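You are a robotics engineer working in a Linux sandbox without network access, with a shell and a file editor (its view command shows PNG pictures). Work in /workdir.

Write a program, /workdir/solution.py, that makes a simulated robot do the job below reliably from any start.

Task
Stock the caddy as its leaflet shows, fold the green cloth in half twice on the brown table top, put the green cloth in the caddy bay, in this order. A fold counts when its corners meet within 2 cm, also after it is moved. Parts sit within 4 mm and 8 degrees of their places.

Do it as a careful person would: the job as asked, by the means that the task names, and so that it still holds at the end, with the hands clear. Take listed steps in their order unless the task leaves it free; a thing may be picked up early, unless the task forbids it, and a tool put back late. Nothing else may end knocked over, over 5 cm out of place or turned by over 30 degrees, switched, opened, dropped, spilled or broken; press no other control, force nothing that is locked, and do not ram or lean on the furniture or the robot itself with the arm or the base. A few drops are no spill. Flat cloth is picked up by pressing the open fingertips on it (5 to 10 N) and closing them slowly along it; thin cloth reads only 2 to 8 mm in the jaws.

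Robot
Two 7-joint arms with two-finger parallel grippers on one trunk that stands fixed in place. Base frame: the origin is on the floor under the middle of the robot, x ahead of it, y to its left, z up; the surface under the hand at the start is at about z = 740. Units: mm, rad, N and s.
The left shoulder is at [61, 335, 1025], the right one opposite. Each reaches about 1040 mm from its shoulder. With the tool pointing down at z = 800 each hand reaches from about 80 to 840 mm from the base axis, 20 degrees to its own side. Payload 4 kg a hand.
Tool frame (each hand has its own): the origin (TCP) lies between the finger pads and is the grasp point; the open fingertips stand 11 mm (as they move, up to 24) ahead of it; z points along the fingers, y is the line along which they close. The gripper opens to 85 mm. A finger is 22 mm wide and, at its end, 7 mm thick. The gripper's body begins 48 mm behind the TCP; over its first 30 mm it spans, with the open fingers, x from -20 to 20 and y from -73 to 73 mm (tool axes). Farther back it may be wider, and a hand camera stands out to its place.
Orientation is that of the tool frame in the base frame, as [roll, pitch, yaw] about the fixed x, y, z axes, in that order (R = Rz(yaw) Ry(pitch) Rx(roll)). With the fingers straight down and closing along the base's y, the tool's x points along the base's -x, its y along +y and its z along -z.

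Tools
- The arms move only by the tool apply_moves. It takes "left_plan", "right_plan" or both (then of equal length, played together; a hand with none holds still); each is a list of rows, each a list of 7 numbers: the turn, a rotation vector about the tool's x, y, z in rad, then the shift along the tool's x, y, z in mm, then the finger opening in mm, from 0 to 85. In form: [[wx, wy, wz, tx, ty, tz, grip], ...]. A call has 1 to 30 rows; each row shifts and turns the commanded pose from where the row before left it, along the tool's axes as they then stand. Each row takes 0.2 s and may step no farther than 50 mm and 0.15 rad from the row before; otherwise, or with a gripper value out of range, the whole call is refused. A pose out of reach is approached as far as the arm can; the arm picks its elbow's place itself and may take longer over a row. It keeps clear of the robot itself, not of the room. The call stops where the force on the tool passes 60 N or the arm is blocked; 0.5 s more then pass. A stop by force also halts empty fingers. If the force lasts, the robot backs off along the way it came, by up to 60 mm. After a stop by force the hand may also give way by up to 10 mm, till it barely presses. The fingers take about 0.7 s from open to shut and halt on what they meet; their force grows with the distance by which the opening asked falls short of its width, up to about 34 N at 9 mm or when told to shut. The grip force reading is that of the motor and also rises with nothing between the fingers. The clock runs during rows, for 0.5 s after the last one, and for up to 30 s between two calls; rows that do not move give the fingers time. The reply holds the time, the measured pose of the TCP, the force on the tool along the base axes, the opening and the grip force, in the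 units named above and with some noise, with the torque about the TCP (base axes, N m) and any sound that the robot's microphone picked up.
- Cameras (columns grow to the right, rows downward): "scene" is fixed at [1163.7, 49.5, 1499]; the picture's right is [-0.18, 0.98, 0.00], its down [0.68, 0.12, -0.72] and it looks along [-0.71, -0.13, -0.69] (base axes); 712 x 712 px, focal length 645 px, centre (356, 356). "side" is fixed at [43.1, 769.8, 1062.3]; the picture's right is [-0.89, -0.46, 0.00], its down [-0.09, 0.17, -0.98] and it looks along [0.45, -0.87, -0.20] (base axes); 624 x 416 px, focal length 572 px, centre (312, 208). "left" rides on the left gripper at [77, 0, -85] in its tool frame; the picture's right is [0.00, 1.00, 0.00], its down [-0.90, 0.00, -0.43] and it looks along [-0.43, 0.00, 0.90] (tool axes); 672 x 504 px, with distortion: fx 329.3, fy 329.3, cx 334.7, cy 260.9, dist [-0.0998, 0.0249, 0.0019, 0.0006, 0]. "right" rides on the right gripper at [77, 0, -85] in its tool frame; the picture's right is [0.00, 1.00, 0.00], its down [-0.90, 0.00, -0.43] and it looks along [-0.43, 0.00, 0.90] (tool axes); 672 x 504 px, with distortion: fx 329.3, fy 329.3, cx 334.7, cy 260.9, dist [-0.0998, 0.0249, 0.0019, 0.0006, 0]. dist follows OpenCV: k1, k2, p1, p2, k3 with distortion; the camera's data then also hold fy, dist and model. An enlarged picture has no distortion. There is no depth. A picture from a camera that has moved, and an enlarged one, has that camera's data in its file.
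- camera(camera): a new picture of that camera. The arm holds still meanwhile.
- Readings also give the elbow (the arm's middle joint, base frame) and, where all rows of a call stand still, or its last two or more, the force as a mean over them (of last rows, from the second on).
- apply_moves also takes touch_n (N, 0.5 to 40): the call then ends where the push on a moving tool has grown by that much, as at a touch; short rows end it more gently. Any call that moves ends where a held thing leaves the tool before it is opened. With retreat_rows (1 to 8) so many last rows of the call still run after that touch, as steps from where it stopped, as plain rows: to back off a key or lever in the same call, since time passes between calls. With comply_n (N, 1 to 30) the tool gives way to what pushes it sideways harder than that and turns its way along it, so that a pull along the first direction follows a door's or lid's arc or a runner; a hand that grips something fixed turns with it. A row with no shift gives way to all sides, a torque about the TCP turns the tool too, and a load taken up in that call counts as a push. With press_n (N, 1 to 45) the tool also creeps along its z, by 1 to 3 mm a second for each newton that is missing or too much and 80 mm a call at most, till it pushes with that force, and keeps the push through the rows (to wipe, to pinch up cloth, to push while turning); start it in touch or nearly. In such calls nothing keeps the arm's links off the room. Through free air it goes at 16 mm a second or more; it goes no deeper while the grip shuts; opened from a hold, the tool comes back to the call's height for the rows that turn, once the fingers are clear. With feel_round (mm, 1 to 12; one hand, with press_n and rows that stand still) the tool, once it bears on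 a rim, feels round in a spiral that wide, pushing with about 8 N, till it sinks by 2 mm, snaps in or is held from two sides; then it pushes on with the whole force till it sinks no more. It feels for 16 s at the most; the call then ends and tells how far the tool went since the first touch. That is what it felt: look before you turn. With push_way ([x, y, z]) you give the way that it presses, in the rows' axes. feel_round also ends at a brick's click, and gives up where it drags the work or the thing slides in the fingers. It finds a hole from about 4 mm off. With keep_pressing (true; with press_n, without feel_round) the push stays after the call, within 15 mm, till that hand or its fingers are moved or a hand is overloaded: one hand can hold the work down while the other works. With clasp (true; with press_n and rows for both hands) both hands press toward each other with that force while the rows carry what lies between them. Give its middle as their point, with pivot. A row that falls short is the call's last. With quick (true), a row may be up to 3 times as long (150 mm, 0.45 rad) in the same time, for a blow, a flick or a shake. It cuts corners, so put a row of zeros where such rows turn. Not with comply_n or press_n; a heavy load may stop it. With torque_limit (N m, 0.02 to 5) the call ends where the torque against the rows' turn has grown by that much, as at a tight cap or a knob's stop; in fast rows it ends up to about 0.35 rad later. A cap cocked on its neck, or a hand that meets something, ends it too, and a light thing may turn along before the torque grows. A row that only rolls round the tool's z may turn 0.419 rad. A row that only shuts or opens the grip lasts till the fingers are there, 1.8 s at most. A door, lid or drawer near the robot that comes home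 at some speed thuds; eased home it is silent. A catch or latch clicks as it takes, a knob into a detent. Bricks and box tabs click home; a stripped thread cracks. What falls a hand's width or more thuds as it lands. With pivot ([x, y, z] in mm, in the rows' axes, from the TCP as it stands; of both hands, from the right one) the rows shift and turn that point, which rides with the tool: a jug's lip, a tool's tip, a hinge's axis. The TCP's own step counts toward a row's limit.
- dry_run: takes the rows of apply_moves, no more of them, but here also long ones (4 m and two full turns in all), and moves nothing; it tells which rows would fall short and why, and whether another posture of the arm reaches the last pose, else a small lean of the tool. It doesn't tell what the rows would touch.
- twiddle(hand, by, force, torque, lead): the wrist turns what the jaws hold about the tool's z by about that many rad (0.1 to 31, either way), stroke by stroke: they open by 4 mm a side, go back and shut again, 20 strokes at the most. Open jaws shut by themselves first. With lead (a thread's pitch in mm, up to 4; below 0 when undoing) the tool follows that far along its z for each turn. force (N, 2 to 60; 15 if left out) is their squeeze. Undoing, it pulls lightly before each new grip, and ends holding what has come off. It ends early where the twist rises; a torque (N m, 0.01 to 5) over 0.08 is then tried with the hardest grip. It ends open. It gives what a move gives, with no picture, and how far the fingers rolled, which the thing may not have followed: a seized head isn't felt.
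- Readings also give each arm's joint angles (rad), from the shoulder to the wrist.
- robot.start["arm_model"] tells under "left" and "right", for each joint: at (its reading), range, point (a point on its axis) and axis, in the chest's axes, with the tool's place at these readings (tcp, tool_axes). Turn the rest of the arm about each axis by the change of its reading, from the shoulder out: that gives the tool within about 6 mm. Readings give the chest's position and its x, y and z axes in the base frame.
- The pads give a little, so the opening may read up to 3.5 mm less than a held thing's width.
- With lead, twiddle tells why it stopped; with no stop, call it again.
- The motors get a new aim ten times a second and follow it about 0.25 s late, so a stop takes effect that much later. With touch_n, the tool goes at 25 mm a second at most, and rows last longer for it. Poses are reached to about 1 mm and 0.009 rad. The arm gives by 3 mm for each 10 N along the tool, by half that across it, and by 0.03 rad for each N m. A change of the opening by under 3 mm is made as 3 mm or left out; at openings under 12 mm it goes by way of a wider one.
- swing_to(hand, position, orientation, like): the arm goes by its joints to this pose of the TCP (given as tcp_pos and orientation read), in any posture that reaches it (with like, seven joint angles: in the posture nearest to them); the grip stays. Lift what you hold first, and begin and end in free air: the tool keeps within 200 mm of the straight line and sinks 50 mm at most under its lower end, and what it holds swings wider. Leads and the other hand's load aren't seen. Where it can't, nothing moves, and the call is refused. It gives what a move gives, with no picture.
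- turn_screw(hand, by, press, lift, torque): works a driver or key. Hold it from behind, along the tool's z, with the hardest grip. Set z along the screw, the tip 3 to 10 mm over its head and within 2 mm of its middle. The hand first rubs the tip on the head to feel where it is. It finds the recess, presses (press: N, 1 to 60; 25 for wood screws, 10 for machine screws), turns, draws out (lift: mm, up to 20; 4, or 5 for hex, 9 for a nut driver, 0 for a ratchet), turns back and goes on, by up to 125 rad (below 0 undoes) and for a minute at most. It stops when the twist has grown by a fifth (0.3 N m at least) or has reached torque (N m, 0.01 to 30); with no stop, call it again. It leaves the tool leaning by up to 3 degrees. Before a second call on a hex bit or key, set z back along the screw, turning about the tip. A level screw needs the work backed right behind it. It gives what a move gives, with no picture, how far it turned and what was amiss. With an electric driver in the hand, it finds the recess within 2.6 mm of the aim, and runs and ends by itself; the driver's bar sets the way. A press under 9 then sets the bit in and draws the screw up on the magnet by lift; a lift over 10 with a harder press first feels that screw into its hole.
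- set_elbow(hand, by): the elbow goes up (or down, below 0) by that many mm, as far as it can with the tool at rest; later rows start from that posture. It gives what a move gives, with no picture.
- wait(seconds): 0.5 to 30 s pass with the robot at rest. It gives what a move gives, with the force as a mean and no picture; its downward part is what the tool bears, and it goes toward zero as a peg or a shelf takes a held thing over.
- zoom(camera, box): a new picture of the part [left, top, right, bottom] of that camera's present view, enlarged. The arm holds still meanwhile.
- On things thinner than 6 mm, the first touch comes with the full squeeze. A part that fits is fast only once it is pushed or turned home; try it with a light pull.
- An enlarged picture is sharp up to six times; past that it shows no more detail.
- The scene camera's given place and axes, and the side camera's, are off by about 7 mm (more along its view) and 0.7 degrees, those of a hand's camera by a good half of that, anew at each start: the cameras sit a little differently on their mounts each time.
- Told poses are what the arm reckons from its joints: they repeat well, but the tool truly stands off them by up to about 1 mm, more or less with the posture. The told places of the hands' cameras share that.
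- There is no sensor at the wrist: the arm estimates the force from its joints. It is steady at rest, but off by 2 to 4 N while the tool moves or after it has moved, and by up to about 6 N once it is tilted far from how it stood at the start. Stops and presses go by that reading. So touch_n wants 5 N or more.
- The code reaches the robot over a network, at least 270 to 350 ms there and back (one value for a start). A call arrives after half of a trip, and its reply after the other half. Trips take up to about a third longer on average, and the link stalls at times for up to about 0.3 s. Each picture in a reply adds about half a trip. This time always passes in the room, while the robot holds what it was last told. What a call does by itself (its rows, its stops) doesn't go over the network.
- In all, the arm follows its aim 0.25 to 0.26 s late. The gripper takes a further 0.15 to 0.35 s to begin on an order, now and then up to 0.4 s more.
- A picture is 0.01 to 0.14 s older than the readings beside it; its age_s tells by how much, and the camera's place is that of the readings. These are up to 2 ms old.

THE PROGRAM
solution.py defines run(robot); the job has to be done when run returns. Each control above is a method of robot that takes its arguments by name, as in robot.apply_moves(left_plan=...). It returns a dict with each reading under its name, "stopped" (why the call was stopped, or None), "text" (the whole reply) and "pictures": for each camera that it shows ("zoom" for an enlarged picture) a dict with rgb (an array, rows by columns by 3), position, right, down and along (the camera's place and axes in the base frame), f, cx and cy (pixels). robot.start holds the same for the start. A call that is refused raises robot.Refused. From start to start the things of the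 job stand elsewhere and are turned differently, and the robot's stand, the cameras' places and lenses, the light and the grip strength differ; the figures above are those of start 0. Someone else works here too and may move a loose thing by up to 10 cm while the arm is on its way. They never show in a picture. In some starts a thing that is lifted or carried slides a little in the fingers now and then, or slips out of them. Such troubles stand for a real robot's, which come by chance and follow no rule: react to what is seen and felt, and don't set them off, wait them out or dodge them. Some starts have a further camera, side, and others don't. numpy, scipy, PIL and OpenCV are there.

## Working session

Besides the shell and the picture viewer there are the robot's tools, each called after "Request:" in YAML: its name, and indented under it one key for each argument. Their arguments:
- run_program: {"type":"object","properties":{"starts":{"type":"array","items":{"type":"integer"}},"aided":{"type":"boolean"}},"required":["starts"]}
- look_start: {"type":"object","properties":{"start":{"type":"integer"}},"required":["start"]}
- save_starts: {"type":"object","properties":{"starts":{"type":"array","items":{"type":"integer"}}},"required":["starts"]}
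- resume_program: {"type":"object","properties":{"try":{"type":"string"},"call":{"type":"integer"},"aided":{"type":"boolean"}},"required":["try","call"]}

Start 0 reads:
time_s: 0.0
left_tcp_pos: [440.1, 132.9, 1047.4]
left_orientation: [-3.141, 0.0, 3.142]
left_contact_force: [0.0, 0.0, 0.0]
left_moment: [0.0, 0.0, 0.0]
left_grip_width: 85.1
left_finger_force: 0.1
left_joint angles: [0.11, 0.34, -0.517, 1.489, 0.169, 1.358, 2.503]
left_elbow: [197.2, 321.0, 1423.0]
right_tcp_pos: [520.9, -349.9, 1010.4]
right_orientation: [3.142, 0.002, -3.141]
right_contact_force: [0.0, 0.0, 0.0]
right_moment: [0.0, 0.0, 0.0]
right_grip_width: 85.1
right_finger_force: 0.1
right_joint angles: [-0.716, 0.686, -1.229, 1.456, 0.646, 1.447, 2.625]
right_elbow: [250.9, -509.0, 1354.0]
chest position: [0.0, 0.2, 1024.8]
chest axes: [[1.0, 0.0004, 0.0], [-0.0004, 1.0, 0.0], [0.0, 0.0, 1.0]]
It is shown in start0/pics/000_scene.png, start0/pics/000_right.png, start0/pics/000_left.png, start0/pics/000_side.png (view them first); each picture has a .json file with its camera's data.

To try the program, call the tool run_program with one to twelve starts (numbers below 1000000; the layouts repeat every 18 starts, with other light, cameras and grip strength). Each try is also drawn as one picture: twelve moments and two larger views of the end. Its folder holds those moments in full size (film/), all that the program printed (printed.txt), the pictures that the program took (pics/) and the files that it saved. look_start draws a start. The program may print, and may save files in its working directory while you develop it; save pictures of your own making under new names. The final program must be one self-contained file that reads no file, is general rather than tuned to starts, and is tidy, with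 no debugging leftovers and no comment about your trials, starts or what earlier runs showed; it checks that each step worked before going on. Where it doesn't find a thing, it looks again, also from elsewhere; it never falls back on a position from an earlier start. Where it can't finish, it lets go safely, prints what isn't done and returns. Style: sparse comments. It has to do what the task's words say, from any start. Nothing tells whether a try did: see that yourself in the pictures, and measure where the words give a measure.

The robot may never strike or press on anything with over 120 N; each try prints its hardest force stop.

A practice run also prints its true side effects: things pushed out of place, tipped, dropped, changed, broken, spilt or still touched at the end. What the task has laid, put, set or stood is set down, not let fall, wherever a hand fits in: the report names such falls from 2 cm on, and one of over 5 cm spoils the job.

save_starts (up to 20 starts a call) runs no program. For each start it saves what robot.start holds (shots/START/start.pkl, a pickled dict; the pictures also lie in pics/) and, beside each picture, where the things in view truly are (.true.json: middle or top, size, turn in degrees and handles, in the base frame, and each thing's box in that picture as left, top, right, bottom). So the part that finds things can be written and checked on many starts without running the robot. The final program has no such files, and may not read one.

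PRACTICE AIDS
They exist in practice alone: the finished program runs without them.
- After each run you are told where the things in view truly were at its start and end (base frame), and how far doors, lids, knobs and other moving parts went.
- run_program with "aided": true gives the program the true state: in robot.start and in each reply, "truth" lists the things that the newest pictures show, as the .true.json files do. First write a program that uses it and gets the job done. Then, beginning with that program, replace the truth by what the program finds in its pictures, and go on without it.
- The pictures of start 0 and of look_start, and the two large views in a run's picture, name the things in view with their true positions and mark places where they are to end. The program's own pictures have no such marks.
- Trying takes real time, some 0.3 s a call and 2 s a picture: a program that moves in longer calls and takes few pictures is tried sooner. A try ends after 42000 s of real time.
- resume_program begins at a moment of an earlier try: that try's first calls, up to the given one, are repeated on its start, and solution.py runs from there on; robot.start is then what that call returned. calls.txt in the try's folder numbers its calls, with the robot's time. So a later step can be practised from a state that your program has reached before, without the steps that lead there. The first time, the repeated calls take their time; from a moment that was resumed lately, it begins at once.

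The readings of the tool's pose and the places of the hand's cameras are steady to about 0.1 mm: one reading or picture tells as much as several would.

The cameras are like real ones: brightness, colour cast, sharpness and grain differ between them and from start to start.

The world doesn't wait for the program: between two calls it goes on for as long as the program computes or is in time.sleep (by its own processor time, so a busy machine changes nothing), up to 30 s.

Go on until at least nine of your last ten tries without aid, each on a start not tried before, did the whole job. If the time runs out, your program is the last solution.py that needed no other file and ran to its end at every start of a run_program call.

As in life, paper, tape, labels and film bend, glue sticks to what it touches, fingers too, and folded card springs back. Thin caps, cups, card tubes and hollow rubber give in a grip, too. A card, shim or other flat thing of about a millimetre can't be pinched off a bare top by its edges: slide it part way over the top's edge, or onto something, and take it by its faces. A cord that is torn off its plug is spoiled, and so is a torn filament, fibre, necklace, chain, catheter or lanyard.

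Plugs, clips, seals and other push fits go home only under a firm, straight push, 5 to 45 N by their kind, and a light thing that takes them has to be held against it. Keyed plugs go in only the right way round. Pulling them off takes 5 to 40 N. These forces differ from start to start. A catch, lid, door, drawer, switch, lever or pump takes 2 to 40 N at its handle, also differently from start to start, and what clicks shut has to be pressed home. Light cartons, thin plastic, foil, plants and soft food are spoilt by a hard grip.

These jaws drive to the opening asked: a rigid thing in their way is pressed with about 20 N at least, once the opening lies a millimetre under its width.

```bash
cd /workdir; ls -laR . | head -60; nproc; free -g; python3 -c "import sys, numpy, scipy, cv2, PIL; print(sys.version, numpy.__version__, scipy.__version__, cv2.__version__, PIL.__version__)"; for f in start0/pics/*.json; do echo $f; cat $f; echo; done
```

```text
.:
total 16
drwxr-xr-x  4 agent agent 4096 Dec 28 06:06 .
drwxr-xr-x 22 root  root  4096 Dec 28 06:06 ..
drwxr-xr-x  2 agent agent 4096 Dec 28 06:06 pics
drwxr-xr-x  3 agent agent 4096 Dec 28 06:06 start0

./pics:
total 8
drwxr-xr-x 2 agent agent 4096 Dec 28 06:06 .
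drwxr-xr-x 4 agent agent 4096 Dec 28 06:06 ..

./start0:
total 12
drwxr-xr-x 3 agent agent 4096 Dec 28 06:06 .
drwxr-xr-x 4 agent agent 4096 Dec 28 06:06 ..
drwxr-xr-x 2 agent agent 4096 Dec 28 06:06 pics

./start0/pics:
total 1976
drwxr-xr-x 2 agent agent   4096 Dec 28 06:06 .
drwxr-xr-x 3 agent agent   4096 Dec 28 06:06 ..
-rw-r--r-- 1 agent agent    270 Jan  1  1970 000_left.json
-rw-r--r-- 1 agent agent 425045 Jan  1  1970 000_left.png
-rw-r--r-- 1 agent agent    271 Jan  1  1970 000_right.json
-rw-r--r-- 1 agent agent 405837 Jan  1  1970 000_right.png
-rw-r--r-- 1 agent agent    196 Jan  1  1970 000_scene.json
-rw-r--r-- 1 agent agent 764341 Jan  1  1970 000_scene.png
-rw-r--r-- 1 agent agent    195 Jan  1  1970 000_side.json
-rw-r--r-- 1 agent agent 394558 Jan  1  1970 000_side.png
2
               total        used        free      shared  buff/cache   available
Mem:               3           0           3           0           0           3
Swap:              0           0           0
3.13.15 (main, Aug  5 2026, 12:25:43) [GCC 15.3.0] 2.3.5 1.16.1 4.12.0 12.3.0
start0/pics/000_left.json
{"position": [363.9, 133.8, 1132.4], "right": [-0.0013, 1.0, -0.001], "down": [0.903, 0.0017, 0.4296], "along": [0.4296, -0.0003, -0.903], "f": 329.3, "cx": 334.7, "cy": 260.9, "fy": 329.3, "dist": [-0.0998, 0.0249, 0.0019, 0.0006, 0], "model": "radial", "age_s": 0.018}
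start0/pics/000_right.json
{"position": [444.0, -349.3, 1095.3], "right": [-0.0004, 1.0, -0.0013], "down": [0.902, 0.0009, 0.4317], "along": [0.4317, -0.0009, -0.902], "f": 329.3, "cx": 334.7, "cy": 260.9, "fy": 329.3, "dist": [-0.0998, 0.0249, 0.0019, 0.0006, 0], "model": "radial", "age_s": 0.02}
start0/pics/000_scene.json
{"position": [1163.7, 49.5, 1499.0], "right": [-0.1793, 0.9838, 0.0], "down": [0.6819, 0.1243, -0.7208], "along": [-0.7091, -0.1292, -0.6932], "f": 645.3, "cx": 356.0, "cy": 356.0, "age_s": 0.075}
start0/pics/000_side.json
{"position": [43.1, 769.8, 1062.3], "right": [-0.8891, -0.4578, 0.0], "down": [-0.0896, 0.1739, -0.9807], "along": [0.449, -0.8719, -0.1956], "f": 571.5, "cx": 312.0, "cy": 208.0, "age_s": 0.048}
```

View /workdir/start0/pics/000_scene.png

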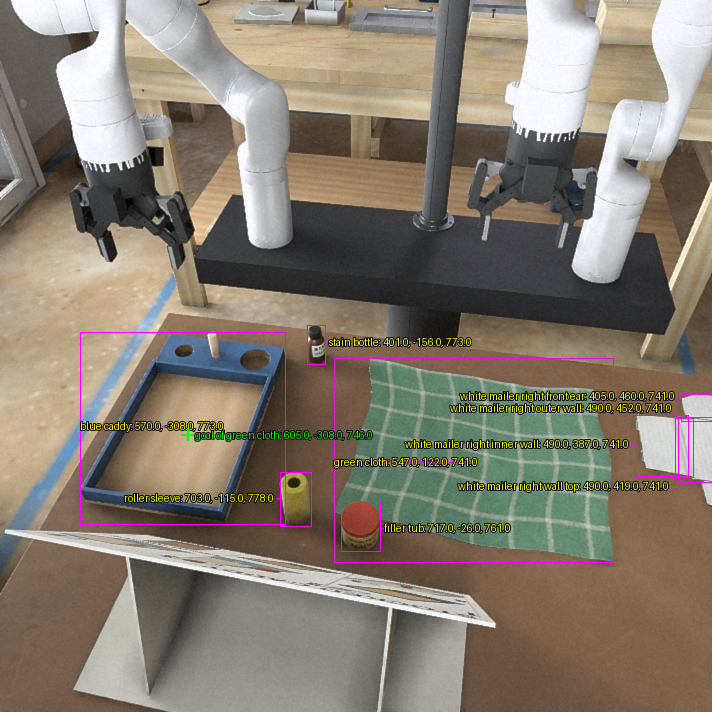

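View /workdir/start0/pics/000_right.png

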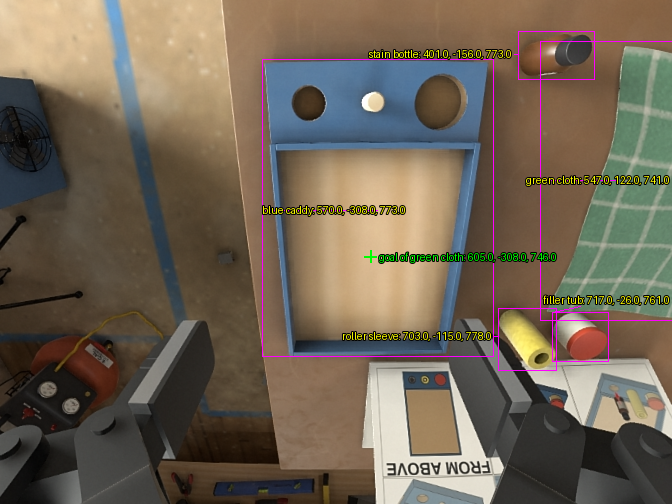

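View /workdir/start0/pics/000_left.png

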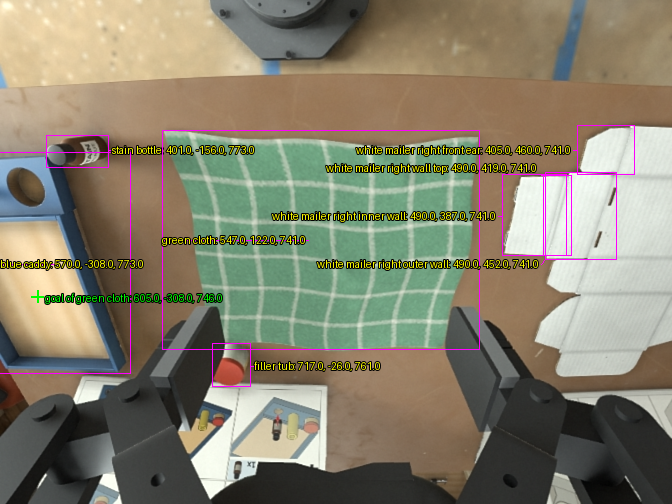

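View /workdir/start0/pics/000_side.png

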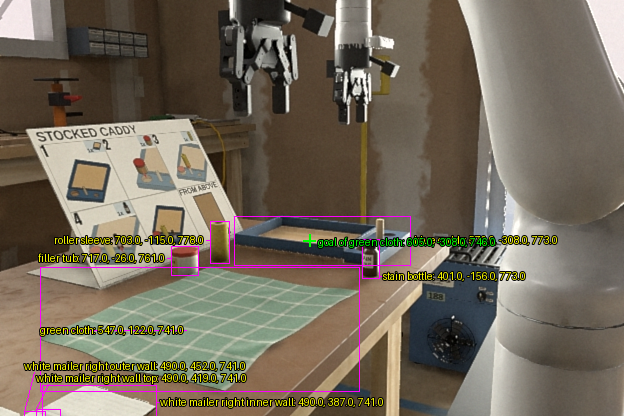

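Request:
save_starts:
  starts: [0,1,2,3,4,5,6,7,8,9,10,11,12,13,14,15,16,17]

```text
shots/0: start.pkl, pics/000_scene.true.json, pics/000_right.true.json, pics/000_left.true.json, pics/000_side.true.json
shots/1: start.pkl, pics/000_scene.true.json, pics/000_right.true.json, pics/000_left.true.json, pics/000_side.true.json
shots/2: start.pkl, pics/000_scene.true.json, pics/000_right.true.json, pics/000_left.true.json, pics/000_side.true.json
shots/3: start.pkl, pics/000_scene.true.json, pics/000_right.true.json, pics/000_left.true.json, pics/000_side.true.json
shots/4: start.pkl, pics/000_scene.true.json, pics/000_right.true.json, pics/000_left.true.json, pics/000_side.true.json
shots/5: start.pkl, pics/000_scene.true.json, pics/000_right.true.json, pics/000_left.true.json, pics/000_side.true.json
shots/6: start.pkl, pics/000_scene.true.json, pics/000_right.true.json, pics/000_left.true.json, pics/000_side.true.json
shots/7: start.pkl, pics/000_scene.true.json, pics/000_right.true.json, pics/000_left.true.json, pics/000_side.true.json
shots/8: start.pkl, pics/000_scene.true.json, pics/000_right.true.json, pics/000_left.true.json, pics/000_side.true.json
shots/9: start.pkl, pics/000_scene.true.json, pics/000_right.true.json, pics/000_left.true.json, pics/000_side.true.json
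shots/10: start.pkl, pics/000_scene.true.json, pics/000_right.true.json, pics/000_left.true.json, pics/000_side.true.json
shots/11: start.pkl, pics/000_scene.true.json, pics/000_right.true.json, pics/000_left.true.json, pics/000_side.true.json
shots/12: start.pkl, pics/000_scene.true.json, pics/000_right.true.json, pics/000_left.true.json, pics/000_side.true.json
shots/13: start.pkl, pics/000_scene.true.json, pics/000_right.true.json, pics/000_left.true.json, pics/000_side.true.json
shots/14: start.pkl, pics/000_scene.true.json, pics/000_right.true.json, pics/000_left.true.json, pics/000_side.true.json
shots/15: start.pkl, pics/000_scene.true.json, pics/000_right.true.json, pics/000_left.true.json, pics/000_side.true.json
shots/16: start.pkl, pics/000_scene.true.json, pics/000_right.true.json, pics/000_left.true.json, pics/000_side.true.json
shots/17: start.pkl, pics/000_scene.true.json, pics/000_right.true.json, pics/000_left.true.json, pics/000_side.true.json
```

```bash
cd /workdir; ls shots/0 shots/0/pics; cat shots/0/pics/000_scene.true.json; echo; python3 -c "
import pickle
s=pickle.load(open('shots/0/start.pkl','rb'))
for k,v in s.items():
    if k=='pictures':
        for c,p in v.items(): print(c,{a:(b if a!='rgb' else b.shape) for a,b in p.items()})
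    else: print(k,repr(v))
"
```

```text
shots/0:
pics
start.pkl

shots/0/pics:
000_left.json
000_left.png
000_left.true.json
000_right.json
000_right.png
000_right.true.json
000_scene.json
000_scene.png
000_scene.true.json
000_side.json
000_side.png
000_side.true.json
{"time_s": 0.0, "things": [{"name": "blue caddy", "centre": [570.0, -308.0, 773.0], "size": [200.0, 325.0, 67.0], "yaw": -90.0, "tilt": 0, "foot_top_z": [740.0, 807.0], "box": [80, 332, 285, 524]}, {"name": "filler tub", "centre": [717.0, -26.0, 761.0], "size": [49.0, 49.0, 42.0], "yaw": 116.0, "tilt": 0, "foot_top_z": [740.0, 782.0], "box": [341, 501, 380, 551]}, {"name": "roller sleeve", "centre": [703.0, -115.0, 778.0], "size": [35.0, 33.0, 76.0], "yaw": -26.0, "tilt": 0, "foot_top_z": [740.0, 816.0], "box": [280, 472, 311, 526]}, {"name": "stain bottle", "centre": [401.0, -156.0, 773.0], "size": [29.0, 29.0, 66.0], "yaw": 150.0, "tilt": 0, "foot_top_z": [740.0, 806.0], "box": [307, 325, 325, 364]}, {"name": "green cloth", "centre": [547.0, 122.0, 741.0], "corners": [[394.0, 298.0, 741.0], [386.0, -67.0, 741.0], [691.0, -67.0, 741.0], [699.0, 298.0, 741.0]], "top_z": 743.0, "own_corners": [[386.0, -67.0, 741.0], [691.0, -67.0, 741.0], [699.0, 298.0, 741.0], [394.0, 298.0, 741.0]], "lies_open": 1.0, "box": [334, 358, 613, 562]}, {"name": "brown table top", "top": [680.0, 225.0, 740.0], "size": [1330.0, 680.0], "yaw": -90.0}, {"name": "caddy bay", "top": [605.0, -308.0, 746.0], "size": [188.0, 243.0], "yaw": -90.0}, {"name": "white mailer right inner wall", "centre": [490.0, 387.0, 741.0], "handles": [[490.0, 366.0, 741.0]], "moves": "turns", "axis": [-1.0, 0.0, 0.0], "pivot": [490.0, 416.0, 741.0], "now": 0.0, "shut_open": [90.0, 0.0], "box": [635, 415, 688, 476]}, {"name": "white mailer right wall top",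 "centre": [490.0, 419.0, 741.0], "moves": "turns", "axis": [-1.0, 0.0, 0.0], "pivot": [490.0, 423.0, 741.0], "now": 0.0, "shut_open": [90.0, 0.0], "box": [675, 418, 693, 477]}, {"name": "white mailer right outer wall", "centre": [490.0, 452.0, 741.0], "moves": "turns", "axis": [-1.0, 0.0, 0.0], "pivot": [490.0, 482.0, 741.0], "now": -0.0, "shut_open": [90.0, 0.0], "box": [678, 417, 712, 482]}, {"name": "white mailer right front ear", "centre": [405.0, 460.0, 741.0], "handles": [[409.0, 441.0, 741.0]], "moves": "turns", "axis": [-1.0, 0.0, 0.0], "pivot": [403.0, 485.0, 741.0], "now": -0.0, "shut_open": [90.0, 0.0], "box": [681, 394, 712, 421]}]}
stopped None
text 'time_s: 0.0\nleft_tcp_pos: [440.1, 132.9, 1047.4]\nleft_orientation: [-3.141, 0.0, 3.142]\nleft_contact_force: [0.0, 0.0, 0.0]\nleft_moment: [0.0, 0.0, 0.0]\nleft_grip_width: 85.1\nleft_finger_force: 0.1\nleft_joint angles: [0.11, 0.34, -0.517, 1.489, 0.169, 1.358, 2.503]\nleft_elbow: [197.2, 321.0, 1423.0]\nright_tcp_pos: [520.9, -349.9, 1010.4]\nright_orientation: [3.142, 0.002, -3.141]\nright_contact_force: [0.0, 0.0, 0.0]\nright_moment: [0.0, 0.0, 0.0]\nright_grip_width: 85.1\nright_finger_force: 0.1\nright_joint angles: [-0.716, 0.686, -1.229, 1.456, 0.646, 1.447, 2.625]\nright_elbow: [250.9, -509.0, 1354.0]\nchest position: [0.0, 0.2, 1024.8]\nchest axes: [[1.0, 0.0004, 0.0], [-0.0004, 1.0, 0.0], [0.0, 0.0, 1.0]]'
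time_s 0.0
left_tcp_pos [440.1, 132.9, 1047.4]
left_orientation [-3.141, 0.0, 3.142]
left_contact_force [0.0, 0.0, 0.0]
left_moment [0.0, 0.0, 0.0]
left_grip_width 85.1
left_finger_force 0.1
left_joint angles [0.11, 0.34, -0.517, 1.489, 0.169, 1.358, 2.503]
left_elbow [197.2, 321.0, 1423.0]
right_tcp_pos [520.9, -349.9, 1010.4]
right_orientation [3.142, 0.002, -3.141]
right_contact_force [0.0, 0.0, 0.0]
right_moment [0.0, 0.0, 0.0]
right_grip_width 85.1
right_finger_force 0.1
right_joint angles [-0.716, 0.686, -1.229, 1.456, 0.646, 1.447, 2.625]
right_elbow [250.9, -509.0, 1354.0]
chest position [0.0, 0.2, 1024.8]
chest axes [[1.0, 0.0004, 0.0], [-0.0004, 1.0, 0.0], [0.0, 0.0, 1.0]]
scene {'position': array([1163.7,   49.5, 1499. ]), 'right': array([-0.1793,  0.9838,  0.    ]), 'down': array([ 0.6819,  0.1243, -0.7208]), 'along': array([-0.7091, -0.1292, -0.6932]), 'f': 645.3, 'cx': 356.0, 'cy': 356.0, 'age_s': 0.075, 'rgb': (712, 712, 3)}
right {'position': array([ 444. , -349.3, 1095.3]), 'right': array([-4.0e-04,  1.0e+00, -1.3e-03]), 'down': array([9.020e-01, 9.000e-04, 4.317e-01]), 'along': array([ 4.317e-01, -9.000e-04, -9.020e-01]), 'f': 329.3, 'cx': 334.7, 'cy': 260.9, 'fy': 329.3, 'dist': array([-0.0998,  0.0249,  0.0019,  0.0006,  0.    ]), 'model': 'radial', 'age_s': 0.02, 'rgb': (504, 672, 3)}
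left {'position': array([ 363.9,  133.8, 1132.4]), 'right': array([-0.0013,  1.    , -0.001 ]), 'down': array([0.903 , 0.0017, 0.4296]), 'along': array([ 4.296e-01, -3.000e-04, -9.030e-01]), 'f': 329.3, 'cx': 334.7, 'cy': 260.9, 'fy': 329.3, 'dist': array([-0.0998,  0.0249,  0.0019,  0.0006,  0.    ]), 'model': 'radial', 'age_s': 0.018, 'rgb': (504, 672, 3)}
side {'position': array([  43.1,  769.8, 1062.3]), 'right': array([-0.8891, -0.4578,  0.    ]), 'down': array([-0.0896,  0.1739, -0.9807]), 'along': array([ 0.449 , -0.8719, -0.1956]), 'f': 571.5, 'cx': 312.0, 'cy': 208.0, 'age_s': 0.048, 'rgb': (416, 624, 3)}
arm_model {'left': {'at': [0.11048, 0.33964, -0.51574, 1.48946, 0.16895, 1.35699, 2.5035], 'range': [[-3.05433, 3.05433], [-2.19911, 2.19911], [-3.05433, 3.05433], [0.03491, 2.53073], [-3.05433, 3.05433], [-2.04204, 2.04204], [-3.05433, 3.05433]], 'point': [[60.0, 330.0, -128.4], [60.6, 335.3, 0.0], [131.0, 333.9, 198.4], [197.1, 321.0, 397.8], [357.2, 194.6, 354.5], [440.3, 132.8, 332.1], [440.1, 132.7, 164.6]], 'axis': [[0.0, 0.0, -1.0], [0.1102, 0.9939, 0.0], [0.3312, -0.0367, 0.9429], [0.5581, 0.8133, -0.1643], [0.7852, -0.5817, -0.2124], [0.5953, 0.8035, 0.0], [-0.0002, 0.0001, -1.0]], 'slides': [False, False, False, False, False, False, False], 'tcp': [440.1, 132.7, 22.6], 'tool_axes': [[-1.0, -0.0005, 0.0002], [-0.0005, 1.0, 0.0001], [-0.0002, 0.0001, -1.0]]}, 'right': {'at': [-0.71611, 0.68522, -1.22941, 1.45595, 0.64595, 1.44705, 2.6248], 'range': [[-3.05433, 3.05433], [-2.19911, 2.19911], [-3.05433, 3.05433], [0.03491, 2.53073], [-3.05433, 3.05433], [-2.04204, 2.04204], [-3.05433, 3.05433]], 'point': [[60.0, -330.0, -128.4], [56.5, -334.1, 0.0], [152.7, -426.3, 162.9], [251.1, -509.0, 329.6], [428.9, -402.3, 308.0], [520.3, -350.3, 295.2], [520.6, -350.2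, 127.7]], 'axis': [[0.0, 0.0, 1.0], [0.6564, 0.7544, 0.0], [-0.4774, 0.4154, -0.7743], [-0.3307, 0.7315, 0.5963], [-0.8635, -0.4895, 0.1216], [-0.4934, 0.8698, -0.0014], [-0.0023, 0.0004, 1.0]], 'slides': [False, False, False, False, False, False, False], 'tcp': [520.9, -350.2, -14.3], 'tool_axes': [[-1.0, 0.0009, -0.0023], [0.0009, 1.0, -0.0003], [0.0023, -0.0004, -1.0]]}}
```

```bash
cd /workdir; mkdir -p dev; cat > dev/mont.py <<'E'
import pickle,sys,numpy as np,cv2
def mont(ims,cols,scale=1.0,labels=None):
    ims=[cv2.resize(i,None,fx=scale,fy=scale,interpolation=cv2.INTER_AREA) if scale!=1 else i.copy() for i in ims]
    h=max(i.shape[0] for i in ims);w=max(i.shape[1] for i in ims)
    rows=(len(ims)+cols-1)//cols
    M=np.zeros((rows*h,cols*w,3),np.uint8)
    for k,i in enumerate(ims):
        i=np.ascontiguousarray(i)
        if labels: cv2.putText(i,str(labels[k]),(5,22),0,0.7,(255,255,0),2)
        M[k//cols*h:k//cols*h+i.shape[0],k%cols*w:k%cols*w+i.shape[1]]=i
    return M
def save(p,M): cv2.imwrite(p,M[...,::-1])
if __name__=='__main__':
    for a,rng in enumerate([range(0,9),range(9,18)]):
        S=[pickle.load(open(f'shots/{i}/start.pkl','rb')) for i in rng]
        save(f'dev/scene{a}.png',mont([s['pictures']['scene']['rgb'] for s in S],3,0.8,list(rng)))
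E
python3 dev/mont.py
```

```text
(no output)
```

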